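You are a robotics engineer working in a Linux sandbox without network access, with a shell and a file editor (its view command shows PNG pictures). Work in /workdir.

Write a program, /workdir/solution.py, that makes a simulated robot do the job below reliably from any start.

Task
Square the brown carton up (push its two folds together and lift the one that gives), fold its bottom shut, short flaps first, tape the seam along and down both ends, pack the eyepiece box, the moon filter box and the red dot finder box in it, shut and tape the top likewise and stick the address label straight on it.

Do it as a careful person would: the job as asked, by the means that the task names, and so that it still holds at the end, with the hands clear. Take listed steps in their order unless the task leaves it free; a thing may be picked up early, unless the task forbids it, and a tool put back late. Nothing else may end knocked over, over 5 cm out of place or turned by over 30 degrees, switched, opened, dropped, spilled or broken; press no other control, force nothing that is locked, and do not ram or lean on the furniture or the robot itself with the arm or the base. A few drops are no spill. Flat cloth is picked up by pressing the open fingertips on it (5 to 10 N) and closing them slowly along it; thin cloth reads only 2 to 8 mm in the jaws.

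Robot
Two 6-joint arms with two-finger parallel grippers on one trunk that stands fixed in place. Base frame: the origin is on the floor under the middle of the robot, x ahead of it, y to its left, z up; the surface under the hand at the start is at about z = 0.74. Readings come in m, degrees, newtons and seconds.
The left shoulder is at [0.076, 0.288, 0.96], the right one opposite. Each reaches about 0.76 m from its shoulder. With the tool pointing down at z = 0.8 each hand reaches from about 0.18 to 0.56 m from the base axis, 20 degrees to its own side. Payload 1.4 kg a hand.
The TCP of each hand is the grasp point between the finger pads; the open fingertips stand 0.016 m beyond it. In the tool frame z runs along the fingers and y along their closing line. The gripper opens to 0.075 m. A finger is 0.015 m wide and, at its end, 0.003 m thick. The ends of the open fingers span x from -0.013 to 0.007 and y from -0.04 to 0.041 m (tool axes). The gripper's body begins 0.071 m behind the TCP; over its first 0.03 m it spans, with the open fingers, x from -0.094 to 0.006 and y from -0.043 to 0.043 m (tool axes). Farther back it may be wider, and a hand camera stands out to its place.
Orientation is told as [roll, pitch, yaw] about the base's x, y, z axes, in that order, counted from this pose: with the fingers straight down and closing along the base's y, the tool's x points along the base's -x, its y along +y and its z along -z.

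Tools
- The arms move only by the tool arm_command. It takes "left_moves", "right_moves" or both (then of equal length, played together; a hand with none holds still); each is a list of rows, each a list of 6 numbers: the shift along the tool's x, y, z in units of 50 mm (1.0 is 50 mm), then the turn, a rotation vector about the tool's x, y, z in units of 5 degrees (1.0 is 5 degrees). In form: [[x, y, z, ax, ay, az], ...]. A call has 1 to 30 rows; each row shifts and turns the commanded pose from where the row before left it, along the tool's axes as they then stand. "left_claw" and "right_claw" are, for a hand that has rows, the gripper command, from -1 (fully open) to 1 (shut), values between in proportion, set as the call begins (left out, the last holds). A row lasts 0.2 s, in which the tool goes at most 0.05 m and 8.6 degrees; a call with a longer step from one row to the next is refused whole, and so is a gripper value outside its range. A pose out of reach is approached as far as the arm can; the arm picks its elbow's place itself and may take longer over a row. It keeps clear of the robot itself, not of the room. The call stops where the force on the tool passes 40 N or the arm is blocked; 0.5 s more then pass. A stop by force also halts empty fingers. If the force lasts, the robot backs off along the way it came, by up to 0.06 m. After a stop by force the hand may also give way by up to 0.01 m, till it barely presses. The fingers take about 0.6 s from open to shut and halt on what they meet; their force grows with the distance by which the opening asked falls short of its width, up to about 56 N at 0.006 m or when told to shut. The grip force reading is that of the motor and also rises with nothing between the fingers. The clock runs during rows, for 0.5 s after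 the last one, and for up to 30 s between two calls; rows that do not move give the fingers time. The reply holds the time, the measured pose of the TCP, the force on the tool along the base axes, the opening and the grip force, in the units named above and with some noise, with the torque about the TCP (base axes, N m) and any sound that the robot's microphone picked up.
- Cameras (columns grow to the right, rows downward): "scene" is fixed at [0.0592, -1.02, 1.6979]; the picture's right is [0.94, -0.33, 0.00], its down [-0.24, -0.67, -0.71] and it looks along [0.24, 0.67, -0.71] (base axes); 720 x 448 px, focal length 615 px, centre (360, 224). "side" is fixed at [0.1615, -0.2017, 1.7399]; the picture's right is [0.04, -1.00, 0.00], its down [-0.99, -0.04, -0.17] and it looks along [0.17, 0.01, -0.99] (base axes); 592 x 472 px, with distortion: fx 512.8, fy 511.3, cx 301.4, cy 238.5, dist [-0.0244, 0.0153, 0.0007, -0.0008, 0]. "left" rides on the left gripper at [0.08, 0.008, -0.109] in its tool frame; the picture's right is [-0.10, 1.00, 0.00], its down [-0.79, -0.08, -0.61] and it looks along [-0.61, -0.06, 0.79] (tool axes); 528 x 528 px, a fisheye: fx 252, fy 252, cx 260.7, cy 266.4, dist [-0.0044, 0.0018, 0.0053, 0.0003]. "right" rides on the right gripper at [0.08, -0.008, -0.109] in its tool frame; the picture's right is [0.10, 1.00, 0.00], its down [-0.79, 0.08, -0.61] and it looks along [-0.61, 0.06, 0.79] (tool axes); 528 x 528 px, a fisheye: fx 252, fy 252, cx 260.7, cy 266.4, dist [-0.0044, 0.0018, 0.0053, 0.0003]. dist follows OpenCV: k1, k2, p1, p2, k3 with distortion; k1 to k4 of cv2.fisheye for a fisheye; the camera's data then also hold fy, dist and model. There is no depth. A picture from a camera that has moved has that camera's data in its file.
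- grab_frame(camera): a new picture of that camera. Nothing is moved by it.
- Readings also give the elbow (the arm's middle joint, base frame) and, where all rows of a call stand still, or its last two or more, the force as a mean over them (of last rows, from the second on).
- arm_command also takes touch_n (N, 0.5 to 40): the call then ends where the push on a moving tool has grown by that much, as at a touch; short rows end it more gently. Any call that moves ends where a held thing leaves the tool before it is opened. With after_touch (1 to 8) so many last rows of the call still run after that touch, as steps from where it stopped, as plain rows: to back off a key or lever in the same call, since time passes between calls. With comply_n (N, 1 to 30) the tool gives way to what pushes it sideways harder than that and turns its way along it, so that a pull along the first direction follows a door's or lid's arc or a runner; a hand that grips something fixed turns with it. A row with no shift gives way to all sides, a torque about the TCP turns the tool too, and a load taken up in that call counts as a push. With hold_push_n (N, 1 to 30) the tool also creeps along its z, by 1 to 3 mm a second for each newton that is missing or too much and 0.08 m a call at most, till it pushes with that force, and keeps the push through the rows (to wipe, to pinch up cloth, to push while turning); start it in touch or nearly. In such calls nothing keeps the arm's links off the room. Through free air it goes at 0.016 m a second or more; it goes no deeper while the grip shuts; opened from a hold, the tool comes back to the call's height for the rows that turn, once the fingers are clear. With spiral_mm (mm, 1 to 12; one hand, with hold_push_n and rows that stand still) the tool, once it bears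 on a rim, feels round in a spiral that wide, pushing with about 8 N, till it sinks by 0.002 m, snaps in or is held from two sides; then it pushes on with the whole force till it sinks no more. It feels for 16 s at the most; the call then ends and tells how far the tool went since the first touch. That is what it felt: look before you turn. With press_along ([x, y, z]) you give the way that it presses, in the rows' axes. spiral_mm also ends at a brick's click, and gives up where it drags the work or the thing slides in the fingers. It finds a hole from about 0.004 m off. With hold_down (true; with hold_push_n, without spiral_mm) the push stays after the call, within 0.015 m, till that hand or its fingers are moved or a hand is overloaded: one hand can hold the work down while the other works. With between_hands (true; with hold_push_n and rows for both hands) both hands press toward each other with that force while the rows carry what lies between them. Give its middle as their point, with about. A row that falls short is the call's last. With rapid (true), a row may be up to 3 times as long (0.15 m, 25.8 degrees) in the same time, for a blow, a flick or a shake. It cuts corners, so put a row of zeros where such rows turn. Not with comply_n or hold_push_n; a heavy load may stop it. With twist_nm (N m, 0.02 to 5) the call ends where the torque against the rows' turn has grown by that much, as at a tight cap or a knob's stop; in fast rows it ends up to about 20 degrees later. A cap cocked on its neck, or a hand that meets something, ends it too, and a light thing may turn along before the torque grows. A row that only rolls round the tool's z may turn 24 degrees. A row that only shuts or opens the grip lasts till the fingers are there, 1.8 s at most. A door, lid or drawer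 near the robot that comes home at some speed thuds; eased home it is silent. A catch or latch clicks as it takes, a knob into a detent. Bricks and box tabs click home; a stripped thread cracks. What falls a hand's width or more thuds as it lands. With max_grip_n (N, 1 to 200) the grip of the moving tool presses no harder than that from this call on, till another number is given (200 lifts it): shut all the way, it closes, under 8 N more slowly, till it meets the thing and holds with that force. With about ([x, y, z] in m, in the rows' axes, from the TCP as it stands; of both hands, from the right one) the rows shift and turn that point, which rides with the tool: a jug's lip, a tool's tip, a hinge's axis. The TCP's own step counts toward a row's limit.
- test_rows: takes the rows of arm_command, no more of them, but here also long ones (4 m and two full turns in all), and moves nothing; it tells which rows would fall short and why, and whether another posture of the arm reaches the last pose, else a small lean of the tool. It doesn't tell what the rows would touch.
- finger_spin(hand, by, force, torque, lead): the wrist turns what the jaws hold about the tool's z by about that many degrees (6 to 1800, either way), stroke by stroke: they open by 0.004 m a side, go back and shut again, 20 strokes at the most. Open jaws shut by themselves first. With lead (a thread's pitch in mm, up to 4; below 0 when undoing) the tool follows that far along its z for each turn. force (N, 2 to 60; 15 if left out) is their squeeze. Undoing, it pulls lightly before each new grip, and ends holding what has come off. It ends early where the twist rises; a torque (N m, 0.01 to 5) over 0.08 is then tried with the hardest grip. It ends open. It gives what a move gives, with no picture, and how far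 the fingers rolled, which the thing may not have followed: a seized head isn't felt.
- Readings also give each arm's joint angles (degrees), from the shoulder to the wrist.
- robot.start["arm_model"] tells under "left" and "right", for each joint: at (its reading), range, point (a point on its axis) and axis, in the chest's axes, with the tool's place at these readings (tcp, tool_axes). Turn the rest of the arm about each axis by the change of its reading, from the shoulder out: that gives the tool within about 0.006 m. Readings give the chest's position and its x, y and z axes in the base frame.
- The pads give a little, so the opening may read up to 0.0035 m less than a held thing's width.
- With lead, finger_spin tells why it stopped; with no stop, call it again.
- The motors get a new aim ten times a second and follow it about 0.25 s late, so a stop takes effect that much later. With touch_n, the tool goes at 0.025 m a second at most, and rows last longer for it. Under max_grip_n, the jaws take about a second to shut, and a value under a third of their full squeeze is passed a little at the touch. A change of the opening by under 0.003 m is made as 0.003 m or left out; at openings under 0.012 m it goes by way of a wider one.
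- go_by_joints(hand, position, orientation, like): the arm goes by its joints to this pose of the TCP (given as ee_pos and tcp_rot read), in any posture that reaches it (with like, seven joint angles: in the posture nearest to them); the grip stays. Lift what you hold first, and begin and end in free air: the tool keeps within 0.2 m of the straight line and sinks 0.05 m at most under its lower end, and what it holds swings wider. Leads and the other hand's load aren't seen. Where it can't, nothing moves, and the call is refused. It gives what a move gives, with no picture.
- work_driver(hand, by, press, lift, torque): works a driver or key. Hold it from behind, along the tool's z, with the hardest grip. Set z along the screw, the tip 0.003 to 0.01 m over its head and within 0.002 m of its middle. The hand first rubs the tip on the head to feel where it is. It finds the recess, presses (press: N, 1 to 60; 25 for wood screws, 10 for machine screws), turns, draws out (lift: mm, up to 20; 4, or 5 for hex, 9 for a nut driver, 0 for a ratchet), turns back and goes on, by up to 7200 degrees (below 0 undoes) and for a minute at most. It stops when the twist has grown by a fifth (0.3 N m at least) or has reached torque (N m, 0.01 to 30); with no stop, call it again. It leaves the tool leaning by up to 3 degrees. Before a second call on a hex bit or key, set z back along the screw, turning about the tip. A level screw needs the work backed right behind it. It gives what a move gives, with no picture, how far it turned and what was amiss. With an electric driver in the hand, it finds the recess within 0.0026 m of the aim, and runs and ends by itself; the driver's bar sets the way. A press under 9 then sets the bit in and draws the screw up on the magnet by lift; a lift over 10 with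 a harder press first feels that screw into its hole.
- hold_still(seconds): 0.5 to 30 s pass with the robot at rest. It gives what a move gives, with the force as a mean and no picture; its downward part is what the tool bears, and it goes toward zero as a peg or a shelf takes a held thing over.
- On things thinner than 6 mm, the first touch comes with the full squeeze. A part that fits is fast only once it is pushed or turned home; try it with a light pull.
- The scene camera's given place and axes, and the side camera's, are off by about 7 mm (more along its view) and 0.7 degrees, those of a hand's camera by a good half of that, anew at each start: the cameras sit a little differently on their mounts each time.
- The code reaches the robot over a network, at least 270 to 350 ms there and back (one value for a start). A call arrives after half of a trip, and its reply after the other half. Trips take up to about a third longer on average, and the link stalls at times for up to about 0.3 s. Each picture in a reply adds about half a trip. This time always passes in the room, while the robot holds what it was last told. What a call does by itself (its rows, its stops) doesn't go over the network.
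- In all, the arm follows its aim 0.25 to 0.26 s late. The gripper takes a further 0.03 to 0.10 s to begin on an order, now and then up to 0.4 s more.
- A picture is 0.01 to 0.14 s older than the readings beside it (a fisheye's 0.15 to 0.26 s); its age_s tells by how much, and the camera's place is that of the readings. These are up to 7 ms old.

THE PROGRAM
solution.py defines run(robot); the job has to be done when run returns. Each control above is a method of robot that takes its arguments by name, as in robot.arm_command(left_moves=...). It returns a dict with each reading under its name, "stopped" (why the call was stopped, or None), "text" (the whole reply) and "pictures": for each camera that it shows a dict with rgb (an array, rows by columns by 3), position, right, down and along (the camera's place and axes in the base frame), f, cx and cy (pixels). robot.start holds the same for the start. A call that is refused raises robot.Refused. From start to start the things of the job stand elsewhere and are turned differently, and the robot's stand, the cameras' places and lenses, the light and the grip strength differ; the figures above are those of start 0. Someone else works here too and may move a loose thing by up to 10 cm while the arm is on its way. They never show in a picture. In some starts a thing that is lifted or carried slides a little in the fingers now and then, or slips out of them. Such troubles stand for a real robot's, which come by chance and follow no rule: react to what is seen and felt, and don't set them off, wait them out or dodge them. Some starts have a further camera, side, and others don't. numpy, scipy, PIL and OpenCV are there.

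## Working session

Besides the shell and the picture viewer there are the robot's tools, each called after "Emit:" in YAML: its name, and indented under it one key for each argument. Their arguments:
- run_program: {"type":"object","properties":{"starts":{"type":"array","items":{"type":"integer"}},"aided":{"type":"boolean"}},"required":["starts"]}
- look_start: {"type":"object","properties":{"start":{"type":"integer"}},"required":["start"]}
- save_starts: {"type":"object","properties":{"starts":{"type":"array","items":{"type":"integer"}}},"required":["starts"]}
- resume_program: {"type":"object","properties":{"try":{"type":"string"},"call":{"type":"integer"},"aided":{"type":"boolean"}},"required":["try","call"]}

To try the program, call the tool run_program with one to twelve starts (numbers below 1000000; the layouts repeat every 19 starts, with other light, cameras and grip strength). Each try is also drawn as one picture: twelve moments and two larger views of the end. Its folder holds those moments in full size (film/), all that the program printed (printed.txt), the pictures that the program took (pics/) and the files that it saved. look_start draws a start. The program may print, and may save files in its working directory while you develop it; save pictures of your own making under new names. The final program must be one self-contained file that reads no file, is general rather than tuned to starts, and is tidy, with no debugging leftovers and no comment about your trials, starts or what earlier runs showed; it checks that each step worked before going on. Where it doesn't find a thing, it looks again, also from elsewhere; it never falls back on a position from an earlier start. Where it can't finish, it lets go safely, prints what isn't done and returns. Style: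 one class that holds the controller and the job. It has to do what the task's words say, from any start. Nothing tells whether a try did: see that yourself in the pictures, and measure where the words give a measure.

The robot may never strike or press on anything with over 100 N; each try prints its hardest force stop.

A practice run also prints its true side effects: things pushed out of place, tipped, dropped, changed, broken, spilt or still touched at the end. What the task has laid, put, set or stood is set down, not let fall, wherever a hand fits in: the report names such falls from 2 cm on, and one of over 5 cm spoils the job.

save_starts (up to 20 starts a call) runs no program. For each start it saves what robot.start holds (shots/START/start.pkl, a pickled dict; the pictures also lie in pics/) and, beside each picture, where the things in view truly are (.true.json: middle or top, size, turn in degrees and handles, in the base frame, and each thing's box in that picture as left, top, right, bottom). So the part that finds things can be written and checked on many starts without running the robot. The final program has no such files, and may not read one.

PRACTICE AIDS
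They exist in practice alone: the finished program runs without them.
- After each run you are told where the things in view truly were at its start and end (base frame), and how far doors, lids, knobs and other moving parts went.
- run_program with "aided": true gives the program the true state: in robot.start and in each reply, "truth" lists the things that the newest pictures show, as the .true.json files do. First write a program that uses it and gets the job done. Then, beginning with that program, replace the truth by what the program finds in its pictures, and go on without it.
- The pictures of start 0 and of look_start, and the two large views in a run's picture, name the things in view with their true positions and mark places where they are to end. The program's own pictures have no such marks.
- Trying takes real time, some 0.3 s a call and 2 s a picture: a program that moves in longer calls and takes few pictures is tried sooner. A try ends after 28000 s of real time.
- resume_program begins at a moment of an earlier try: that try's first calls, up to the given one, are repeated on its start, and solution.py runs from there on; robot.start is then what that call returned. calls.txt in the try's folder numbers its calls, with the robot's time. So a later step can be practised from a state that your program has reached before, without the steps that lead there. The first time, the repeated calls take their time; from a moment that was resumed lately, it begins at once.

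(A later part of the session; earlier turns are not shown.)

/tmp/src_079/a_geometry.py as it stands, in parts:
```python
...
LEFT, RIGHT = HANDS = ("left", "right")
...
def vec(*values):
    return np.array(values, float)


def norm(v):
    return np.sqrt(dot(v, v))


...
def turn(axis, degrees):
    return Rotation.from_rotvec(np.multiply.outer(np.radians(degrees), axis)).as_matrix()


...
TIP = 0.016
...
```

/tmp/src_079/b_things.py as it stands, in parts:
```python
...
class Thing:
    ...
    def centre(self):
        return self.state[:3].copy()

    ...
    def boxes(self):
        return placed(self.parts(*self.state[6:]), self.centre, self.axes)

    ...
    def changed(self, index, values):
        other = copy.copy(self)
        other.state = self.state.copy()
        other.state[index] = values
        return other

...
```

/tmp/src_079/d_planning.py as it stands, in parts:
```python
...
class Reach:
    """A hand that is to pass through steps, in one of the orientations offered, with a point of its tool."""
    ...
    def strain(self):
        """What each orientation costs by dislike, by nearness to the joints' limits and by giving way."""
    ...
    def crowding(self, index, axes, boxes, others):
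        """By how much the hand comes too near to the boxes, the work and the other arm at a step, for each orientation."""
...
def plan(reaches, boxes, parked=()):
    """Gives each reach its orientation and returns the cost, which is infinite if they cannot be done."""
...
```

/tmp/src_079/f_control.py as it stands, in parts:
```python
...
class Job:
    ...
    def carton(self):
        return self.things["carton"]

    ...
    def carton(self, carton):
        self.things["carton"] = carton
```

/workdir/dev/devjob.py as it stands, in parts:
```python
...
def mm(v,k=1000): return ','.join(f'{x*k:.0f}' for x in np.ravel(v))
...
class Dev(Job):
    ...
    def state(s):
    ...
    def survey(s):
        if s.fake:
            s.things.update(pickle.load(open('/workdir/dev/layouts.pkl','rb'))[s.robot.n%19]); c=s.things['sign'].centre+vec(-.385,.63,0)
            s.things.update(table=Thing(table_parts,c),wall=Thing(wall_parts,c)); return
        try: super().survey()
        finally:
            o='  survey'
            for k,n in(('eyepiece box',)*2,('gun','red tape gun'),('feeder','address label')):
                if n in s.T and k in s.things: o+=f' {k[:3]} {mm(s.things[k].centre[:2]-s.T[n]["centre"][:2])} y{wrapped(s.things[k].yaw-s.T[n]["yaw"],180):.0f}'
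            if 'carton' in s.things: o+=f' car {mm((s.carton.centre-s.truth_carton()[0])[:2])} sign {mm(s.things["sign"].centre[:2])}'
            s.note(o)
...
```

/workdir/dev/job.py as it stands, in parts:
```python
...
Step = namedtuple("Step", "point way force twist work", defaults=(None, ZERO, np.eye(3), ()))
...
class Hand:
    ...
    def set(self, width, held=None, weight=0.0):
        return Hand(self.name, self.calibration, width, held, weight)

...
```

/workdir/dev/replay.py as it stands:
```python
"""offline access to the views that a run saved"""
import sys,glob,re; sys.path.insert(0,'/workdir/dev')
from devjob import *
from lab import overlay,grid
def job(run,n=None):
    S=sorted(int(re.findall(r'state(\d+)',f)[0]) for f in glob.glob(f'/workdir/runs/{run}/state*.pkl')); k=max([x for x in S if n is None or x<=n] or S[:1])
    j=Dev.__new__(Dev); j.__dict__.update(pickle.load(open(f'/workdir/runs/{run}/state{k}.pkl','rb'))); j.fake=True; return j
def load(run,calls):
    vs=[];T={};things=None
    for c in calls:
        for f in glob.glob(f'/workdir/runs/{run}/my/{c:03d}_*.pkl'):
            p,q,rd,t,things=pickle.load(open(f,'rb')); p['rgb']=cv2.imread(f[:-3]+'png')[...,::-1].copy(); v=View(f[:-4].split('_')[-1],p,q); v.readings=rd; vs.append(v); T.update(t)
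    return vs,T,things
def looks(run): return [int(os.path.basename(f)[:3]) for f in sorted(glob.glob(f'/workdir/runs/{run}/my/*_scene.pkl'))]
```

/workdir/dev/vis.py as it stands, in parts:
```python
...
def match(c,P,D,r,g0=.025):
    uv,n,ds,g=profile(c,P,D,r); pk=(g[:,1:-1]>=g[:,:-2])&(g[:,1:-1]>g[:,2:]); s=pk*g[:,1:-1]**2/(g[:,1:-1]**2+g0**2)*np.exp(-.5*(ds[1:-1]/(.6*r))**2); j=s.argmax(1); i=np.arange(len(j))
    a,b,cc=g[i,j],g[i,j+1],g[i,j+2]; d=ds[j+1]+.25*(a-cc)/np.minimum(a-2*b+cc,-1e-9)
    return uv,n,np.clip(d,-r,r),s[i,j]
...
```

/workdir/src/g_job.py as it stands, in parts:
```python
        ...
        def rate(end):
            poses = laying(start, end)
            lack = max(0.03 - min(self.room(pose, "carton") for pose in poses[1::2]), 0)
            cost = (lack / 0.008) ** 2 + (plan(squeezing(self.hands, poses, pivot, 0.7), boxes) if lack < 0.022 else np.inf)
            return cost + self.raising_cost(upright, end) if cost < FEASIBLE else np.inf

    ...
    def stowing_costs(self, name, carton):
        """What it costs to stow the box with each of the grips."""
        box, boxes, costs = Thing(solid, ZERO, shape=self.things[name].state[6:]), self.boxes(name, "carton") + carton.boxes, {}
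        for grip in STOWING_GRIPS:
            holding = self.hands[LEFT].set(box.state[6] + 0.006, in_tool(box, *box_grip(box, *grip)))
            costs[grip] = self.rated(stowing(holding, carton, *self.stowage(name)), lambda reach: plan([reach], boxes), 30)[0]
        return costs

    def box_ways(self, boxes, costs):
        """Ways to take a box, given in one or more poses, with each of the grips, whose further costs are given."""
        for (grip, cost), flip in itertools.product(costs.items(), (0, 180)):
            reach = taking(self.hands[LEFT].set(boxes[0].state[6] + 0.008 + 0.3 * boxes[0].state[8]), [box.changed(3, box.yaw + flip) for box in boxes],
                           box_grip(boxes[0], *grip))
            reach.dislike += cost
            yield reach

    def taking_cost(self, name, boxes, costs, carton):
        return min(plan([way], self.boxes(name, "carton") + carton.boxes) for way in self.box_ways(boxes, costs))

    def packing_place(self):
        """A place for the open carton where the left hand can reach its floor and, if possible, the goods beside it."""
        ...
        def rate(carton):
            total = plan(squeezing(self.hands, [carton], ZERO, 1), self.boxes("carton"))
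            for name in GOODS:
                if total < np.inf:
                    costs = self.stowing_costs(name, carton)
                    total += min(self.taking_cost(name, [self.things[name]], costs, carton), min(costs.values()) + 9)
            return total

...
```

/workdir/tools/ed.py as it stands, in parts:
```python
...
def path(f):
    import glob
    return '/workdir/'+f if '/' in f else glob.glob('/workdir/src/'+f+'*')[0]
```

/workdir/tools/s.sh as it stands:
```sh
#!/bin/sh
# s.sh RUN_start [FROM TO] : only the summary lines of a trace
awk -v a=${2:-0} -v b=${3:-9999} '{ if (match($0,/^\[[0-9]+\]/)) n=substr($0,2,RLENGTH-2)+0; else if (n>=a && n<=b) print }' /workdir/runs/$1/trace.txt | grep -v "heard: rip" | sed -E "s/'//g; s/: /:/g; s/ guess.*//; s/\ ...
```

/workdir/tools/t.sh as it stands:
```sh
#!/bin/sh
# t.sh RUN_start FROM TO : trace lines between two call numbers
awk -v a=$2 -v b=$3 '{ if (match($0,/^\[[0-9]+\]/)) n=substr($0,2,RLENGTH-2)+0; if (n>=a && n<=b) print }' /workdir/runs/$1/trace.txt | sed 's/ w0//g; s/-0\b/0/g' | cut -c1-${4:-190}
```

```bash
cd /workdir; python dev/build.py >/dev/null; cat > /tmp/a.py <<'E'
import sys; sys.path.insert(0,'/workdir/dev')
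from replay import *
j=job('079_start147',272); name='eyepiece box'; box=j.things[name]; size=box.state[6:]
B=j.boxes(name)
for flip in (0,180):
  for along in (.0275,.019,0,-.019,-.0275):
    o=[]
    for lean in range(-60,61,15):
        b=box.changed(3,box.yaw+flip)
        axes=turn(X, lean) @ np.column_stack([Y, X, -Z])
        grip=vec(0,along,size[2]/2-0.012)-TIP*axes[:,2],axes
        p=b.centre+b.axes@grip[0]; z=b.axes@axes[:,2]
        r=Reach(j.hands[LEFT].set(.056),[Step(p-u*z,twist=b.axes,work=b.boxes) for u in (.06,.03,0)],axes[None],berth=.008)
        st=r.strain()[0]; lack=max(r.crowding(i,r.offered,B,[])[0] for i in range(3)); lf=max(r.crowding(i,r.offered,j.things['feeder'].boxes,[])[0] for i in range(3))
        o.append(f'{lean}:{st:.0f}/{lack*1000:.0f}/{lf*1000:.0f}')
    print(flip,along,' '.join(o))
E
python /tmp/a.py; grep -n "TIP\b" src/a_geometry.py | head -4; sed -n '/^def distance/,/^$/p' src/a_geometry.py
```

```text
0 0.0275 -60:inf/7/7 -45:0/8/8 -30:0/8/8 -15:0/8/8 0:0/11/11 15:0/13/13 30:1/23/17 45:inf/45/11 60:inf/45/15
0 0.019 -60:inf/7/7 -45:0/8/8 -30:0/8/8 -15:0/8/8 0:0/11/11 15:0/12/12 30:1/28/11 45:inf/43/10 60:inf/49/8
0 0 -60:4/8/8 -45:0/12/12 -30:0/8/8 -15:0/8/8 0:0/10/10 15:0/8/8 30:2/36/9 45:inf/42/10 60:inf/nan/nan
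0 -0.019 -60:1/15/15 -45:0/12/12 -30:0/8/8 -15:0/8/8 0:0/9/9 15:0/16/8 30:4/42/5 45:inf/35/0 60:inf/nan/nan
0 -0.0275 -60:0/15/15 -45:0/12/12 -30:0/8/8 -15:0/8/8 0:0/9/9 15:0/22/8 30:inf/45/0 45:inf/38/0 60:inf/nan/nan
180 0.0275 -60:inf/40/7 -45:inf/32/8 -30:inf/19/8 -15:inf/29/8 0:2/11/11 15:0/13/13 30:0/17/17 45:0/15/15 60:0/17/17
180 0.019 -60:inf/43/7 -45:inf/28/8 -30:inf/19/8 -15:inf/26/8 0:1/11/11 15:0/12/12 30:0/15/15 45:0/10/10 60:0/14/11
180 0 -60:inf/41/8 -45:inf/20/12 -30:inf/25/8 -15:inf/12/8 0:0/11/11 15:0/8/8 30:0/10/10 45:0/10/10 60:0/14/0
180 -0.019 -60:inf/44/15 -45:inf/21/12 -30:inf/23/8 -15:3/8/8 0:0/9/9 15:0/8/8 30:0/5/5 45:0/0/0 60:0/14/0
180 -0.0275 -60:inf/41/15 -45:inf/26/12 -30:inf/27/8 -15:3/8/8 0:0/9/9 15:0/8/8 30:0/3/3 45:0/0/0 60:0/14/0
105:TIP = 0.016
166:    corners = [(x, y * (width / 2 + 0.003), TIP) for x in (-0.013, 0.007) for y in (-1, 1)]
def distance(points, boxes, most=0.13):
    """Signed distance from each point to the nearest box."""
    flat = np.ascontiguousarray(points.reshape(-1, 3).T, np.float32)
    low, high, nearest = flat.min(1), flat.max(1), np.full(flat.shape[1], most, np.float32)
    for centre, half, axes in boxes:
        if not (np.maximum(low - centre, centre - high) - np.abs(axes) @ half).max() > most:
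            beyond = np.abs(np.float32(axes.T) @ flat - np.float32(centre @ axes)[:, None]) - np.float32(half)[:, None]
            nearest = np.minimum(nearest, np.sqrt((np.maximum(beyond, 0) ** 2).sum(0)) + np.minimum(beyond.max(0), 0))
    return nearest.reshape(points.shape[:-1])
```

```bash
cd /workdir; tools/s.sh 079_start148 280 345 | head -40; cat runs/079_start148/printed.txt | head; tools/s.sh 079_start141 170 260 | head -50
```

```text
 find 283 eyep sc77 at 274,-14,771 y-103 err -5,-5,0 y0.3
 283 park r0.3/t18a150c-91
 284 take l8.6/t8a-90c90
 stayed True 290 eyep sc77 at 274,-14,771 y-103 err -5,-5,0 y0.3 aim -1,1 y-0
 295 lower_ l6.2/t6a97c-89
 stayed True 300 cart sc59 at 325,-216,793 y105 aim 1,-0 y0
 track 310 sc67 at 324,-215,793 y105 err -5,-1,1 y0.2 W92/88 fl 1,0,3,-0 {lB:90, fB:90, bB:90, rB:90}
 stowed 310 eye sc75 seen -4,-28 true 1,-28 z26 y1 t0
== 310 8 t=599 
 find 313 moon sc76 at 290,55,762 y77 err -5,-4,0 y0.3
 313 park r0.0/t18a150c-91
 stowed 314 moo sc76 seen -4,-28 true 273,-37 z21 y-28 t0
 let go at 314
 track 319 sc61 at 323,-214,793 y105 err -6,0,1 y0.1 W93/88 fl 2,4,3,-2 {lB:90, fB:90, bB:90, rB:90}
 find 322 moon sc75 at 290,54,762 y77 err -5,-5,0 y0.5
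 322 park r0.7/t27a-170c-132
 stowed 323 moo sc75 seen -4,-28 true 273,-37 z21 y-28 t0
 let go at 323
 track 328 sc63 at 324,-215,793 y105 err -6,-1,1 y-0.1 W93/88 fl 2,1,3,-1 {lB:90, fB:90, bB:90, rB:90}
 find 331 moon sc76 at 290,54,762 y77 err -5,-5,0 y0.5
 331 park r0.8/t18a180c164
 stowed 332 moo sc76 seen -4,-28 true 273,-37 z21 y-28 t0
 let go at 332
 > the left upper arm leant on something, up to 18 N
 > the left upper arm leant on something, up to 19 N
 track 337 sc61 at 324,-215,793 y105 err -6,-0,1 y0.2 W93/88 fl 3,5,3,-2 {lB:90, fB:90, bB:90, rB:90}
 find 340 moon sc74 at 290,54,762 y78 err -5,-5,0 y0.5
 340 park r0.7/t18a180c104
 stowed 341 moo sc74 seen -4,-28 true 273,-37 z21 y-28 t0
 let go at 341
 > the left upper arm leant on something, up to 18 N
 > the left upper arm leant on something, up to 19 N
 track 346 sc62 at 324,-215,793 y105 err -6,-0,1 y0.1 W93/88 fl 2,1,3,-2 {lB:90, fB:90, bB:90, rB:90}
Trying to pack the moon filter box: there is no place where the hands can get at the work.
   at 314
Trying to pack the moon filter box: there is no place where the hands can get at the work.
   at 323
Trying to pack the moon filter box: there is no place where the hands can get at the work.
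   at 332
Trying to pack the moon filter box: there is no place where the hands can get at the work.
   at 341
Trying to pack the moon filter box: there is no place where the hands can get at the work.
   at 350
 find 176 gun sc56 at 424,-469,769 y75 err 6,2,0 y0.9
 176 park l0.1/t18a-150c164
 177 take r2.4/t10a-180c-0
 stayed True 181 gun sc58 at 424,-469,769 y75 err 6,2,0 y0.9 aim 8,0 y-0
 185 lay_ta r1.4/t10a178c-0 l0.4/t30a125c125
 lineup 191 sc47,57 seen -2,30,2 turn 1,-0,0 true -2,31,-2
 let go at 191
 192 put rinf/t10a178c-0
 track 203 sc67 at 396,-95,866 y127 err -1,2,0 y1.2 W87/87 fl 51,89,49,96 {lB:90, fB:48, bB:51, rB:98}
 find 206 gun sc44 at 412,-467,769 y76 err 2,3,0 y2.5
 206 park l0.5/t18a-150c179
 207 take r6.4/t10a-180c-0
 stayed True 212 gun sc52 at 412,-467,769 y76 err 2,3,0 y2.5 aim 13,6 y-1
 218 lay_ta r7.3/t10a178c0 l5.9/t42a127c127
 > stopped in row 10 (right hand):the held thing left the tool; the commanded pose is now the measured one
 let go at 219
 track 226 sc62 at 396,-99,866 y127 err -2,-2,0 y1.3 W87/87 fl 50,91,49,96 {lB:90, fB:48, bB:51, rB:98}
UNFIN no look 229 face
 find 232 gun sc71 at 572,-370,769 y130 err 2,2,0 y0.6
 232 park l0.5/t18a-150c179
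 let go at 233
 track 238 sc63 at 396,-99,866 y127 err -2,-2,0 y1.4 W87/87 fl 50,91,49,96 {lB:90, fB:48, bB:51, rB:98}
 find 241 gun sc55 at 571,-369,769 y129 err 1,3,0 y0.2
 241 park l0.8/t27a-130c108
 let go at 242
 > right hand out of reach, approached as far as the arm can:row 3 (row 3:joint 4 at its end (1 is at the shoulder); short by 0.00
 > right hand out of reach, approached as far as the arm can:row 1 (row 1:joint 4 at its end (1 is at the shoulder); short by 0.00
 > left hand out of reach, approached as far as the arm can:row 1 (row 1:joint 4 at its end (1 is at the shoulder); short by 0.009
 > left hand out of reach, approached as far as the arm can:row 1 (row 1:joint 4 at its end (1 is at the shoulder); short by 0.015
 > left hand out of reach, approached as far as the arm can:row 1 (row 1:joint 4 at its end (1 is at the shoulder); short by 0.01 
 > left hand out of reach, approached as far as the arm can:row 1 (row 1:joint 4 at its end (1 is at the shoulder); short by 0.018
 > left hand out of reach, approached as far as the arm can:row 1 (row 1:joint 4 at its end (1 is at the shoulder); short by 0.017
 > left hand out of reach, approached as far as the arm can:row 1 (row 1:joint 4 at its end (1 is at the shoulder); short by 0.017
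 > right hand out of reach, approached as far as the arm can:row 1 (row 1:joint 4 at its end (1 is at the shoulder); short by 0.01
 > right hand out of reach, approached as far as the arm can:row 1 (row 1:joint 4 at its end (1 is at the shoulder); short by 0.01
 track 258 sc61 at 395,-98,866 y127 err -2,-1,0 y1.4 W87/87 fl 50,91,49,98 {lB:90, fB:48, bB:51, rB:98}
 find 261 gun sc54 at 572,-369,769 y129 err 2,3,0 y0.0
 261 park l1.0/t18a-150c61
```

```bash
cd /workdir; cat > /tmp/a.py <<'E'
import sys; sys.path.insert(0,'/workdir/dev')
from replay import *
j=job('079_start148',313); name='moon filter box'; box=j.things[name]
print(j.carton.state[:4],j.packed, {k:v.state[:4] for k,v in j.things.items()})
costs=j.stowing_costs(name,j.carton); print(costs)
print(j.taking_cost(name,[box],costs,j.carton))
print([round(plan([w],j.boxes(name)),1) for w in j.box_ways([box],{g:0 for g in costs})])
leans = {(lean, box.state[7] / 2): (lean / 30) ** 2 for lean in range(-45, 31, 15)}
print([round(plan([w],j.boxes(name)),1) for w in j.box_ways([box],leans)])
p=j.packed; j.packed=[]; print(j.stowing_costs(name,j.carton)); 
j=job('079_start148',270); print(j.carton.state[:6]); 
E
python /tmp/a.py;  tools/s.sh 079_start148 235 284 | head -40
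```

```text
[  0.324  -0.215   0.793 105.237] [array([-0.004, -0.028, -0.021])] {'table': array([0.155, 0.451, 0.74 , 0.   ]), 'wall': array([0.155, 0.451, 0.74 , 0.   ]), 'moon filter box': array([ 0.29 ,  0.055,  0.761, 77.334]), 'red dot finder box': array([ 0.305,  0.127,  0.769, 77.072]), 'board': array([   0.289,    0.058,    0.744, -103.049]), 'feeder': array([  0.459,   0.138,   0.815, -77.534]), 'sign': array([ 0.544, -0.201,  0.74 ,  0.717]), 'carton': array([  0.324,  -0.215,   0.793, 105.237]), 'gun': array([ 0.356, -0.591,  0.769,  6.913])}
{(0, 0.024): inf, (8, 0.022): inf, (13, 0.017): inf, (17, 0.013): inf}
inf
[np.float64(0.0), inf, np.float64(0.0), inf, np.float64(0.0), inf, np.float64(0.0), inf]
[inf, inf, inf, inf, np.float64(27.9), inf, np.float64(0.0), inf, np.float64(0.2), inf, np.float64(5.7), inf]
{(0, 0.024): inf, (8, 0.022): inf, (13, 0.017): inf, (17, 0.013): inf}
[  0.474  -0.2     0.818 -92.227   0.     90.   ]
 track 242 sc59 at 388,-188,866 y125 err -6,-1,0 y-0.6 W88/88 fl 88,90,64,90 {lB:92, fB:90, bB:90, rB:90}
 taped 83,80,80,81,78,71,75,32,28,33
== 242 5 t=464 
 swing to 475,-200,818 y-90
 242 swing l0.4/t54a112c-171 r1.4/t54a-101c-175
 track 263 sc59,17 at 474,-200,818 y-92 err -5,1,-0 y-0.2 W90/88 fl 0,0,0,0 {lB:91, fB:90, bB:90, rB:90}
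== 263 6 t=509 
 263 stand_ l3.3/t42a-0c-0 r0.2/t18a180c-104
 track 280 sc56,22 at 325,-216,793 y105 err -4,-1,1 y-0.1 W91/88 fl -0,0,2,1 {lB:90, fB:90, bB:90, rB:90}
== 280 7 t=552 
 find 283 eyep sc77 at 274,-14,771 y-103 err -5,-5,0 y0.3
 283 park r0.3/t18a150c-91
 284 take l8.6/t8a-90c90
```

```bash
cd /workdir; cat > /tmp/a.py <<'E'
import sys; sys.path.insert(0,'/workdir/dev')
from replay import *
j=job('079_start148',263)
ch=Job.cheapest
def cheapest(self,options,rate,most=25):
    def r(o):
        c=rate(o)
        if getattr(o,'parts',0) is carton_parts and most==25 and c!=0:
            print(mm(o.centre[:2]),o.yaw,round(base[id(o)],1),round(c,1),[ (round(min((cs:=j.stowing_costs(n,o)).values()),1), round(j.taking_cost(n,[j.things[n]],cs,o),1)) for n in GOODS])
        return c
    options=list(options); base={id(o):c for c,o in options}
    return ch(self,options,r,most)
Job.cheapest=cheapest
p=j.packing_place(); print(p.state[:4])
E
time python /tmp/a.py
```

```text
340,-210 105.0 9.3 inf [(np.float64(2.4), np.float64(5.7)), (inf, inf), (np.float64(2.4), np.float64(2.4))]
320,-210 105.0 9.3 17.0 [(np.float64(0.8), np.float64(7.4)), (np.float64(7.2), np.float64(7.3)), (np.float64(2.3), np.float64(2.3))]
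340,-190 155.0 9.5 inf [(inf, inf), (inf, inf), (inf, inf)]
340,-190 105.0 10.2 17.6 [(np.float64(1.1), np.float64(11.0)), (np.float64(6.3), np.float64(6.3)), (np.float64(1.2), np.float64(1.2))]
360,-190 105.0 10.4 17.4 [(np.float64(1.5), np.float64(8.7)), (np.float64(5.6), np.float64(5.7)), (np.float64(3.1), np.float64(3.1))]
340,-210 115.0 10.5 inf [(np.float64(2.2), np.float64(12.1)), (inf, inf), (np.float64(2.7), np.float64(2.7))]
320,-190 105.0 10.9 16.6 [(np.float64(0.5), np.float64(23.8)), (np.float64(6.3), np.float64(6.3)), (np.float64(0.9), np.float64(0.9))]
360,-190 115.0 11.0 inf [(np.float64(2.2), np.float64(9.0)), (inf, inf), (np.float64(2.2), np.float64(2.2))]
380,-190 115.0 11.0 inf [(np.float64(2.2), np.float64(9.2)), (inf, inf), (np.float64(2.5), np.float64(2.5))]
380,-190 105.0 11.1 inf [(np.float64(2.7), np.float64(10.5)), (inf, inf), (np.float64(3.7), np.float64(3.7))]
340,-190 115.0 11.7 20.0 [(np.float64(0.8), np.float64(24.3)), (np.float64(7.4), np.float64(8.0)), (np.float64(2.2), np.float64(2.2))]
360,-190 155.0 11.7 inf [(inf, inf), (inf, inf), (inf, inf)]
380,-190 125.0 11.8 inf [(np.float64(2.2), np.float64(13.5)), (inf, inf), (np.float64(4.4), np.float64(4.4))]
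340,-210 155.0 11.8 inf [(inf, inf), (inf, inf), (inf, inf)]
320,-210 115.0 11.9 inf [(np.float64(2.2), np.float64(7.1)), (inf, inf), (np.float64(2.2), np.float64(2.2))]
380,-170 115.0 12.2 19.3 [(np.float64(0.8), np.float64(29.2)), (np.float64(6.7), np.float64(7.2)), (np.float64(2.2), np.float64(2.2))]
340,-210 145.0 12.2 inf [(np.float64(4.9), np.float64(5.0)), (np.float64(10.3), np.float64(11.0)), (np.float64(5.3), np.float64(5.3))]
380,-170 125.0 12.5 56.5 [(np.float64(2.2), inf), (np.float64(34.0), inf), (np.float64(2.2), np.float64(2.2))]
360,-190 125.0 12.6 inf [(np.float64(2.2), np.float64(29.5)), (inf, inf), (np.float64(2.2), np.float64(2.2))]
400,-170 115.0 12.7 inf [(np.float64(2.2), np.float64(11.1)), (inf, inf), (np.float64(2.2), np.float64(2.2))]
340,-210 125.0 12.9 inf [(np.float64(2.2), np.float64(11.1)), (inf, inf), (np.float64(2.3), np.float64(2.3))]
340,-210 135.0 13.0 inf [(np.float64(1.8), np.float64(3.4)), (inf, inf), (np.float64(2.3), np.float64(2.3))]
400,-170 105.0 13.3 24.3 [(np.float64(3.5), np.float64(23.2)), (np.float64(6.6), np.float64(6.6)), (np.float64(5.1), np.float64(5.1))]
380,-190 135.0 13.8 inf [(np.float64(2.2), np.float64(21.3)), (inf, inf), (np.float64(2.2), np.float64(2.2))]
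380,-190 155.0 14.3 inf [(inf, inf), (np.float64(27.1), np.float64(27.6)), (inf, inf)]
[  0.32   -0.21    0.793 105.   ]
real	0m19.172s
user	0m19.282s
sys	0m0.052s
```

```bash
cd /workdir; tools/t.sh 079_start141 181 200 175; tools/t.sh 079_start141 208 220 175; tail -12 runs/079_start141/printed.txt
```

```text
[182] 380 take |l 329,259,1029 e0,-1,-1 F0,0,-1 |r 434,-523,776 e0,-5,6 F-1,1,1 w56 
[183] 381 close_ |l 329,259,1029 e0,-1,-1 F1,1,0 |r 434,-522,766 e0,-5,8 F-1,-1,4 w56 
[184] 383 grip |l 329,259,1029 e0,-1,-1 F1,-1,0 |r 431,-520,766 e-3,-3,8 F-3,2,2 w22 held -6,-14,0 hd -7,-17,-2 G=414,-469,769,74,0
[185] 386 take |l 329,259,1029 e0,-1,-1 F0,0,1 |r 437,-523,820 e-7,-8,-23 F2,-1,-6 w22 held -7,-13,0 hd -8,-16,-2 G=419,-473,822,74,1
  185 lay_ta r1.4/t10a178c0 l0.4/t30a125c125
[186] 390 travel |l 352,-51,1009 e-1,6,0 F-2,3,-2 w72 |r 515,-280,1134 e0,-5,-29 F1,-1,-4 w22 held 6,-2,-18 hd 6,-3,-19 G=503,-300,1078,113,92
[187] 392 close_ |l 352,-51,1009 e-1,5,0 F-1,2,0 w72 |r 515,-280,1134 e0,-4,-29 F1,0,-3 w22 held 6,-3,-18 hd 6,-3,-19 
[188] 393 close_ |l 352,-51,1009 e-1,5,0 F0,1,0 w72 |r 512,-279,1128 e-1,-4,-32 F2,0,-3 w22 held 6,-2,-18 hd 5,-2,-19 G=499,-299,1072,116,91
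[189] 395 travel |l 394,-113,1135 e1,4,1 F-2,3,-2 w72 |r 512,-279,1127 e-1,-4,-32 F1,-1,-4 w22 held 5,-1,-18 hd 5,-3,-20 
  lineup 191 sc47,57 seen -2,30,2 turn 1,0,0 true -2,31,-2
  let go at 191
[192] 398 let_go |l 386,-99,1183 e0,0,5 F1,0,0 w72 |r 496,-292,1169 e2,-2,-34 F0,1,-6 w22 held 5,0,-17 hd 5,-1,-19 G=484,-309,1114,112,92
  192 put rinf/t10a178c0
[193] 403 travel |l 386,-99,1183 e0,0,4 F-1,1,-1 w72 |r 429,-525,832 e0,-6,-7 F-1,1,-4 w22 held -6,-12,0 hd -6,-14,-2 G=413,-474,833,74,3
[194] 404 close_ |l 386,-99,1183 e0,0,4 F-2,1,-1 w72 |r 429,-525,832 e0,-6,-7 F0,1,-3 w22 held -6,-12,0 hd -6,-14,-2 
[195] 405 close_ |l 386,-99,1183 e0,0,4 F-1,1,-1 w72 |r 427,-523,827 e0,-7,-7 F1,-1,-4 w22 held -6,-12,0 hd -7,-14,-2 G=411,-472,828,74,2
[196] 406 put |l 386,-99,1183 e0,0,4 F-2,0,-1 w72 |r 425,-523,776 e-1,-8,-6 F0,0,-3 w22 held -5,-12,1 hd -6,-15,-2 G=410,-471,777,74,2 yello=727,-616,747,-90,90
[197] 408 set_do |l 386,-99,1183 e0,0,4 F0,0,-1 w72 |r 426,-521,766 e5,-2,17 F1,0,5 w22 held -5,-13,-2 hd -6,-16,-2 G=409,-469,770,74,1
[198] 410 grip |l 386,-99,1183 e0,0,4 F-1,1,-1 w72 |r 435,-525,767 e14,-5,17 F0,0,4 w56 
[199] 412 set_do |l 386,-99,1183 e0,0,4 F0,2,0 w72 |r 425,-521,821 e-1,3,-6 F1,-1,-1 w56 
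[200] 414 travel |l 358,-20,1086 e1,-1,-5 F1,-2,1 w72 |r 272,-273,959 e3,-2,-1 F1,0,-1 w56 
  track 203 sc67 at 396,-95,866 y127 err -1,2,0 y1.2 W87/87 fl 51,89,49,96 {'lB': 90, 'fB': 48, 'bB': 51, 'rB': 98} guess 6,12,0 y2
[208] 430 travel |l 329,261,1028 e3,-2,-2 F0,0,0 w72 |r 417,-520,826 e-2,1,4 F-3,2,1 w56 
[209] 432 close_ |l 329,261,1028 e3,-2,-2 F1,-1,0 w72 |r 418,-521,826 e-1,0,5 F-1,1,1 w56 
[210] 433 close_ |l 329,261,1028 e3,-2,-2 F0,0,2 w72 |r 416,-520,823 e1,-3,5 F1,-2,0 w56 
  stayed True 212 gun sc52 at 412,-467,769 y76 err 2,3,0 y2.5 aim 13,6 y-1
[213] 436 take |l 329,261,1028 e3,-2,-2 F1,0,1 w72 |r 429,-514,777 e1,-4,8 F-1,0,1 w56 yello=727,-680,747,-90,90
[214] 437 close_ |l 329,261,1028 e3,-2,-2 F1,0,0 w72 |r 430,-514,767 e2,-4,10 F-1,-1,3 w56 
[215] 438 close_ |l 329,261,1028 e3,-2,-2 F1,0,1 w72 |r 430,-514,767 e2,-4,13 F0,0,4 w56 
[216] 439 close_ |l 329,261,1028 e3,-2,-2 F2,0,1 w72 |r 430,-514,767 e3,-4,15 F-1,-2,5 w56 
[217] 441 grip |l 329,261,1028 e3,-2,-2 F0,0,1 w72 |r 430,-514,767 e3,-4,15 F-1,1,5 w22 held -10,-12,-2 hd -11,-13,-3 G=412,-468,769,74,0
[218] 444 take |l 329,261,1028 e3,-2,-2 F1,-1,0 w72 |r 430,-513,813 e-7,-5,-23 F0,1,-6 w22 held -12,-11,-2 hd -13,-13,-3 G=412,-468,815,74,1
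  218 lay_ta r7.3/t10a178c0 l5.9/t42a127c127
[219] 447 travel |l 373,137,1007 e22,181,-5 F-2,1,-1 w72 |r 529,-429,950 e-4,-169,-211 F-1,0,0 held 26,-16,169 hd 29,-44,217 G=570,-372,769,129,0
     > stopped in row 10 (right hand): the held thing left the tool; the commanded pose is now the measured one
  let go at 219
[220] 448 let_go |l 364,140,1060 e0,2,0 F-2,2,-2 w72 |r 516,-432,999 e0,1,-9 F0,-1,0 w56 
Trying to tape the bottom: there is no place where the hands can get at the work.
   at 233
Trying to tape the bottom: there is no place where the hands can get at the work.
   at 242
Trying to tape the bottom: there is no place where the hands can get at the work.
   at 262
Trying to tape the bottom: there is no place where the hands can get at the work.
   at 271
Trying to tape the bottom: there is no place where the hands can get at the work.
   at 280
UNFINISHED 5 tape the bottom
stage 4 calls 285 cpu 102 wall 712
```

```bash
cd /workdir; grep -l "left the tool" runs/*/trace.txt | while read f; do echo $f $(grep -B2 "left the tool" $f | grep -E "^\[" | tail -n 1 | sed -E 's/ e[-0-9,]+ F[-0-9,]+//g' | cut -c1-150); done; ls runs/*/trace.txt | wc -l; grep -l "== [0-9]* 5 " runs/*/trace.txt | wc -l; grep -h lineup runs/07[5-9]*/trace.txt | awk '{print $5}' | awk -F, '{print $2}' | sort -n | tr '\n' ' '
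```

```text
runs/063_start4/trace.txt [286] 554 take |l 382,191,849 w32 |r 329,-398,1029 w0 held -7,3,53 red d=408,190,769,-98,0
runs/071_start1/trace.txt [153] 281 bend |l 509,-163,981 w30 |r 397,-261,942 w0
runs/071_start2/trace.txt [69] 162 bend |l 362,-95,942 w30 |r 484,-227,932 w0 C=370,-183,867,-22,90 W=53
runs/074_start1/trace.txt [179] 332 bend |l 484,-185,977 w30 |r 367,-259,935 w0
runs/075_start118/trace.txt [295] 804 travel |l 329,-69,1027 w46 |r 446,-496,837 w0 held -28,66,72 hd -25,77,69 C=342,-193,866,-52,90 G=505,-473,769,81,0
runs/075_start124/trace.txt [161] 360 bend |l 458,-93,916 w0 |r 345,-192,990 w30 fB=10
runs/076_start127/trace.txt [540] 1181 take |l 442,251,852 w8 |r 330,-401,1031 w0 held 7,-2,56 eyepi=440,250,771,-151,0
runs/077_start127/trace.txt [304] 639 travel |l 452,108,942 w0 |r 329,-402,1027 w0 held 26,-56,155 moon =430,119,765,137,90
runs/078_start127/trace.txt [343] 677 take |l 323,197,854 w0 |r 329,-403,1028 w0 held 15,-3,62 red d=328,186,769,-147,0
runs/078_start136/trace.txt [373] 719 take |l 314,184,841 w15 |r 329,-400,1028 w0 held -9,1,61 moon =322,186,761,93,0
runs/078_start141/trace.txt [429] 879 close_ |l 353,-64,1004 w72 |r 559,-254,1067 w0 C=320,-134,866,-47,90
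runs/078_start143/trace.txt [186] 353 travel |l 395,10,1033 w72 |r 524,-386,1241 w0 C=310,-173,866,-45,90
runs/079_start127/trace.txt [345] 708 take |l 323,196,854 w22 |r 332,-401,1029 w0 held 22,-4,62 red d=325,191,769,-144,0
runs/079_start136/trace.txt [148] 292 bend |l 319,-35,921 w0 |r 464,-170,991 w30 C=356,-135,866,-19,90 W=56 rB=1 fB=-13
runs/079_start141/trace.txt [219] 447 travel |l 373,137,1007 w72 |r 529,-429,950 w0 held 26,-16,169 hd 29,-44,217 G=570,-372,769,129,0
runs/079_start150/trace.txt [388] 788 take |l 252,100,835 w24 |r 331,-401,1029 w0 held 5,3,41 red d=263,84,769,-153,0
101
45
-15 -12 -12 -12 -11 -11 -11 -10 -10 -9 -8 -8 -7 -7 -6 -6 -5 -5 -5 -5 -4 -4 -4 -4 -3 -3 -3 -3 -3 -3 -3 -3 -2 -2 -2 -2 -2 -2 -2 -1 -1 -1 -1 -1 -1 -1 -1 -1 -1 -0 -0 -0 -0 0 0 1 1 1 1 1 1 1 1 2 2 2 2 2 2 2 2 2 3 3 3 3 3 3 3 3 3 3 3 3 4 4 4 4 4 4 4 4 5 5 5 6 6 6 6 6 6 6 7 7 8 8 8 8 9 9 9 10 10 10 10 10 10 10 10 11 11 12 12 14 15 15 15 29 30 
```

```bash
cd /workdir; tools/s.sh 079_start136 60 190 150 | head -50; ls runs/079_start136/*.png
```

```text
 track 67 sc54 at 400,-198,806 y-95 err 1,-0,-1 y-0.4 W57/58 fl 0,0,0,0 {}
 67 overbe l0.3/t54a90c180 r1.0/t6a175c-101
 track 77 sc63 at 404,-164,818 y-95 err -0,1,-0 y-0.0 W88/88 fl 0,0,0,0 {}
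== 77 1 t=159 
 77 stand_ l2.9/t42a-0c-0 r0.2/t18a150c-106
 track 93 sc68,19 at 400,-120,866 y132 err 0,1,0 y-0.7 W88/88 fl 0,1,1,0 {}
== 93 2 t=204 
INJECT spread
 93 spread l0.1/t35a-0c-0 r2.7/t21a-180c-0
 track 109 sc68 at 400,-120,866 y133 err 0,1,0 y-0.4 W87/87 fl -5,1,-7,-0 {fB:-8, bB:-7}
 109 bend l1.0/t27a90c42 r1.0/t63a-100c-111
 track 132 sc63 at 401,-126,866 y135 err -0,1,0 y-0.1 W83/83 fl -4,34,-8,1 {fB:-9, lB:32, bB:-7}
 132 bend r10.0/t45a-116c151 l0.1/t18a90c74
 > stopped in row 5 (right hand):the held thing left the tool; the commanded pose is now the measured one
 track 154 sc50 at 401,-127,866 y150 err -5,7,0 y-1.6 W76/69 fl -6,33,-7,-4 {fB:-9, lB:28, bB:-7}
 let go at 154
 track 159 sc58 at 409,-134,866 y151 err 2,1,0 y-0.8 W71/69 fl -8,31,-9,-0 {fB:-9, lB:28, bB:-7}
 shift from 409,-134,866 y151
 swing to 400,-120,866 y133
 159 swing l1.8/t54a146c68 r1.4/t63a-100c-157
 track 170 sc24,49 at 394,-139,866 y172 err 2,-0,0 y-4.2 W68/64 fl -7,29,-9,-1 {fB:-10, lB:25, bB:-7}
 shift from 394,-139,866 y172
 swing to 400,-120,866 y133
 170 swing l0.8/t45a154c72 r2.8/t63a-90c-156
 track 177 sc at 400,-120,866 y133 err 45,49,0 y-62.0 W68/64 fl -7,29,-9,-1 {fB:-10, lB:25, bB:-7}
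 let go at 177
 track 186 sc26,26,24,67 at 358,-168,866 y195 err 2,1,0 y-0.2 W65/64 fl -8,26,-9,2 {fB:-10, lB:25, bB:-7}
 shift from 358,-168,866 y195
 let go at 186
 track 192 sc62 at 358,-168,866 y194 err 3,1,0 y-0.5 W65/64 fl -8,26,-8,2 {fB:-10, lB:25, bB:-7}
 shift from 358,-168,866 y194
 let go at 192
runs/079_start136/film.png
```

```bash
cd /workdir; tools/t.sh 079_start136 132 152 175; sed -n '/def bend/,/settle/p' src/g_job.py; tools/t.sh 079_start136 160 168 175
```

```text
[133] 273 travel |l 350,-41,1088 e-2,-2,-8 F0,1,-2 w30 |r 496,-215,1023 e-3,1,0 F-2,0,0 w30 
[134] 275 travel |l 311,-22,942 e2,1,5 F2,-1,1 |r 497,-215,1023 e-3,1,0 F-2,0,-1 w30 
[135] 276 close_ |l 312,-25,916 e1,1,7 F0,0,2 |r 494,-214,991 e0,-2,-4 F1,0,1 w30 
[136] 277 close_ |l 313,-24,911 e-2,3,1 F-2,2,0 |r 494,-213,991 e-2,-2,-9 F-1,0,-1 w30 
[137] 278 close_ |l 314,-27,916 e-1,2,0 F-1,0,0 |r 496,-214,998 e-1,-2,-1 F0,0,0 w30 
[138] 280 bend |l 330,-46,922 e-15,15,-4 F-4,3,-1 |r 475,-192,991 e10,-11,-3 F3,-3,2 w30 C=371,-155,867,-24,90 W=66 rB=7 fB=-12
[138]   est 29 eff 0.0 bias 1,0,3
[139] 281 bend |l 327,-41,921 e-15,14,-8 F0,1,3 |r 472,-175,991 e23,-13,7 F5,-3,4 w30 C=366,-141,866,-21,90 lB=28 W=58 rB=5 fB=-14 fT=0
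[139]   est 35 eff -1.0 bias 4,6,2
[140] 282 bend |l 323,-37,921 e-10,8,-2 F1,-1,2 |r 466,-164,989 e26,-11,17 F5,-4,5 w30 C=360,-131,866,-20,90 lB=26 W=53
[140]   est 40 eff -1.0 bias 1,9,1
[141] 284 bend |l 321,-34,920 e-3,2,3 F0,-1,3 |r 463,-161,988 e28,-8,29 F4,-3,8 w30 C=357,-126,866,-20,90 W=51 fB=-16 fT=-2
[141]   est 42 eff 0.9 bias -3,9,-1
[142] 285 bend |l 321,-34,920 e-8,8,3 F0,2,2 |r 462,-162,987 e35,-2,36 F6,-3,9 w30 rB=3
[142]   est 42 eff 0.5 bias -8,7,-2
[143] 286 bend |l 321,-36,920 e-12,10,4 F-2,2,6 |r 461,-164,985 e41,0,41 F5,-1,9 w30 C=356,-128,866,-20,90 fT=0
[143]   est 43 eff 2.1 bias -12,4,-3
[144] 287 bend |l 321,-38,920 e-17,11,3 F-2,2,1 |r 460,-165,985 e47,1,47 F5,-1,9 w30 C=356,-130,866,-20,90
[144]   est 43 eff 3.6 bias -16,3,-5
[145] 288 bend |l 323,-41,920 e-20,10,1 F-4,2,5 |r 459,-167,984 e53,1,53 F7,-3,13 w30 lB=24 W=48 fT=2
[145]   est 46 eff 5.0 bias -19,2,-6
[146] 289 bend |l 323,-41,919 e-18,4,2 F-1,0,2 |r 459,-167,983 e51,3,54 F6,-1,13 w31 
[146]   est 46 eff 5.0 bias -21,1,-8
[148] 292 bend |l 319,-35,921 e15,-18,-16 F-1,2,2 |r 464,-170,991 e-19,26,-27 F0,0,1 w30 C=356,-135,866,-19,90 W=56 rB=1 fB=-13
     > stopped in row 5 (right hand): the held thing left the tool; the commanded pose is now the measured one
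[149] 295 travel |l 340,-46,1081 e3,-1,-10 F0,0,-2 |r 340,-196,1086 e4,1,-1 F0,0,0 w30 C=349,-185,866,-28,90 fB=-9 lB=28 W=69
  track 154 sc50 at 401,-127,866 y150 err -5,7,0 y-1.6 W76/69 fl -6,33,-7,-4 {'fB': -9, 'lB': 28, 'bB': -7} guess 0,-1,0 y15
  let go at 154
    def bend(self, ways, seconds):
        """Takes the fingertips round with their flaps, harder where those lag, and after some seconds back. Returns the angle felt."""
        reaches = self.best_way(ways)
        folds = [reach for reach in reaches if isinstance(reach, Fold)]
        self.begin(*reaches)
        self.settle({reach: reach.steps[1] for reach in reaches})
[160] 314 travel |l 289,-43,870 e1,-3,5 F0,0,1 |r 525,-219,878 e-2,1,2 F-2,0,1 
[161] 315 close_ |l 289,-43,870 e1,-3,5 F-1,0,1 |r 525,-219,878 e-2,1,2 F-2,0,0 
[162] 318 swing |l 318,-70,888 e-10,7,-17 F-2,2,1 |r 484,-189,873 e12,-10,-7 F3,-1,-1 C=328,-218,866,-8,90 W=58 fB=-14
[163] 319 feel |l 318,-71,888 e-10,6,-17 F-3,1,0 |r 484,-189,873 e12,-10,-7 F3,-2,-1 
[164] 320 swing |l 339,-67,893 e-5,3,-12 F0,-2,0 |r 449,-179,877 e8,-7,-5 F3,-2,-1 C=310,-167,866,-8,90 W=34 lB=17
[165] 322 swing |l 323,-56,870 e5,-1,7 F0,0,0 |r 484,-187,879 e-3,1,3 F-2,1,0 C=352,-204,866,-3,90 W=60 lB=23 fB=-10
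[166] 323 swing |l 306,-31,868 e2,-1,-4 F0,-2,-1 |r 501,-211,880 e-1,1,2 F-1,0,1 C=355,-206,866,-4,90 W=64 lB=25
[167] 327 travel |l 278,-32,1046 e-1,-1,-8 F-1,1,-1 |r 317,-161,1089 e3,1,0 F2,-1,1 fT=0
  track 170 sc24,49 at 394,-139,866 y172 err 2,0,0 y-4.2 W68/64 fl -7,29,-9,-1 {'fB': -10, 'lB': 25, 'bB': -7} guess -6,-19,0 y39
  shift from 394,-139,866 y172
  swing to 400,-120,866 y133
  170 swing l0.8/t45a154c72 r2.8/t63a-90c-156
```

```bash
cd /workdir; cat > /tmp/a.py <<'E'
import glob,re,numpy as np
n=0
for f in sorted(glob.glob('runs/07[7-9]_*/trace.txt')):
    prev=None; head=''
    for l in open(f):
        if re.match(r'  \d+ \w+ [lr]',l): head=l.strip()
        m=re.match(r'\[(\d+)\] \d+ (\w+) \|l (\S+) .*\|r (\S+) ',l)
        if not m: continue
        p=np.array([[float(x) for x in m[i].split(',')] for i in (3,4)])
        if m[2]=='close_' and prev and prev[0]=='close_' and prev[2]==int(m[1])-1:
            n+=1; d=np.linalg.norm(p-prev[1],axis=1).max()
            if 13<d<45: print(f.split('/')[1],m[1],round(d),head[:50])
        prev=(m[2],p,int(m[1]))
print(n)
E
python /tmp/a.py | awk '{print $3,$5}' | sort | awk '{a[$2]=a[$2]" "$1} END{for(k in a) print k,a[k]}' | cut -c1-300; tools/t.sh 078_start141 428 440 150 | tail -14; tools/t.sh 078_start143 185 200 150 | tail -14
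```

```text
put  14 17 17 19
  
swing  15 22
lay_ta  13 13 15 15
lower_  13 13 13 14 14 14 15 15 15 16 16 16 17 17 17 19 20 21 21 22 30 35
take  13 14 14 14 18 44
bend  13 14 14 14 15 25
stand_  17 21 44 44 45
[428] 878 close_ |l 352,-65,1004 e-1,0,-5 F2,-1,0 w72 |r 558,-253,1061 e-4,-3,-13 F0,0,0 w22 held 157,-33,4 hd 172,-107,27 C=324,-138,866,-47,90 G=562
     > heard: thud
[429] 879 close_ |l 353,-64,1004 e-4,0,-9 F2,-2,1 w72 |r 559,-254,1067 e9,0,-7 F2,0,0 C=320,-134,866,-47,90
     > stopped in row 1 (right hand): the held thing left the tool; the commanded pose is now the measured one
  let go at 429
[430] 881 let_go |l 346,-55,1052 e0,-2,-11 F1,-1,-1 w72 |r 545,-267,1103 e1,1,-8 F0,0,0 w56 
[431] 883 travel |l 355,-36,1089 e-2,-1,2 F-2,1,-2 w72 |r 545,-267,1104 e1,1,-7 F0,0,-1 w56 G=559,-371,789,110,90
[432] 887 travel |l 356,-36,1089 e-2,0,2 F-2,1,-1 w72 |r 308,-163,1088 e0,-1,3 F0,0,1 w56 
  track 437 sc52 at 377,-87,866 y134 err -2,-3,0 y0.8 W87/87 fl 90,90,87,90 {'lB': 99, 'fB': 54, 'bB': 53, 'rB': -60, 'fT': 6} guess -21,30,0 y4
[438] 894 travel |l 287,32,1102 e1,0,0 F2,-1,2 w72 |r 216,-197,1061 e-1,1,2 F1,-1,1 w56 
  track 441 sc58 at 376,-89,866 y134 err -2,-5,0 y1.2 W87/87 fl 52,90,50,91 {'lB': 99, 'fB': 54, 'bB': 53, 'rB': -60, 'fT': 6} guess -1,-1,0 y0
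  taped 0,6,5,0,0,3,2,1,2,0
[185] 348 take |l 330,259,1030 e-1,-3,-1 F-1,0,-1 |r 418,-519,821 e-8,-4,-22 F1,0,-4 w22 held 10,11,5 hd 10,11,4 G=438,-460,821,65,1 yello=727,-616,74
  185 lay_ta r1.2/t10a178c0 l0.9/t30a133c133
[186] 353 travel |l 395,10,1033 e43,129,26 F0,0,0 w72 |r 524,-386,1241 e-15,-75,82 F0,0,0 C=310,-173,866,-45,90
     > heard: thud
     > stopped in row 17 (right hand): the held thing left the tool; the commanded pose is now the measured one
  let go at 186
[187] 355 let_go |l 386,14,1085 e-1,0,1 F-2,3,-2 w72 |r 506,-392,1280 e-1,4,2 F0,0,-2 w56 
[188] 358 travel |l 380,-66,1087 e2,5,2 F0,0,0 w72 |r 311,-206,1089 e3,0,1 F2,0,1 w56 
  track 193 sc43,53 at 360,-122,866 y134 err -6,-2,0 y0.5 W88/88 fl 50,93,50,88 {'fB': 50, 'lB': 94, 'bB': 50, 'rB': 89} guess -34,43,0 y1
[194] 368 travel |l 380,-67,1087 e2,4,3 F-1,0,-2 w72 |r 497,-357,941 e-2,6,2 F-2,0,0 w56 G=651,-400,790,87,44
[197] 375 travel |l 370,-319,826 e4,4,-3 F0,2,0 w72 |r 497,-357,942 e-1,6,2 F-2,1,-1 w56 
[198] 377 travel |l 370,-319,826 e4,4,-3 F-1,2,1 w72 |r 466,-344,931 e1,1,-1 F3,-1,0 w56 
```

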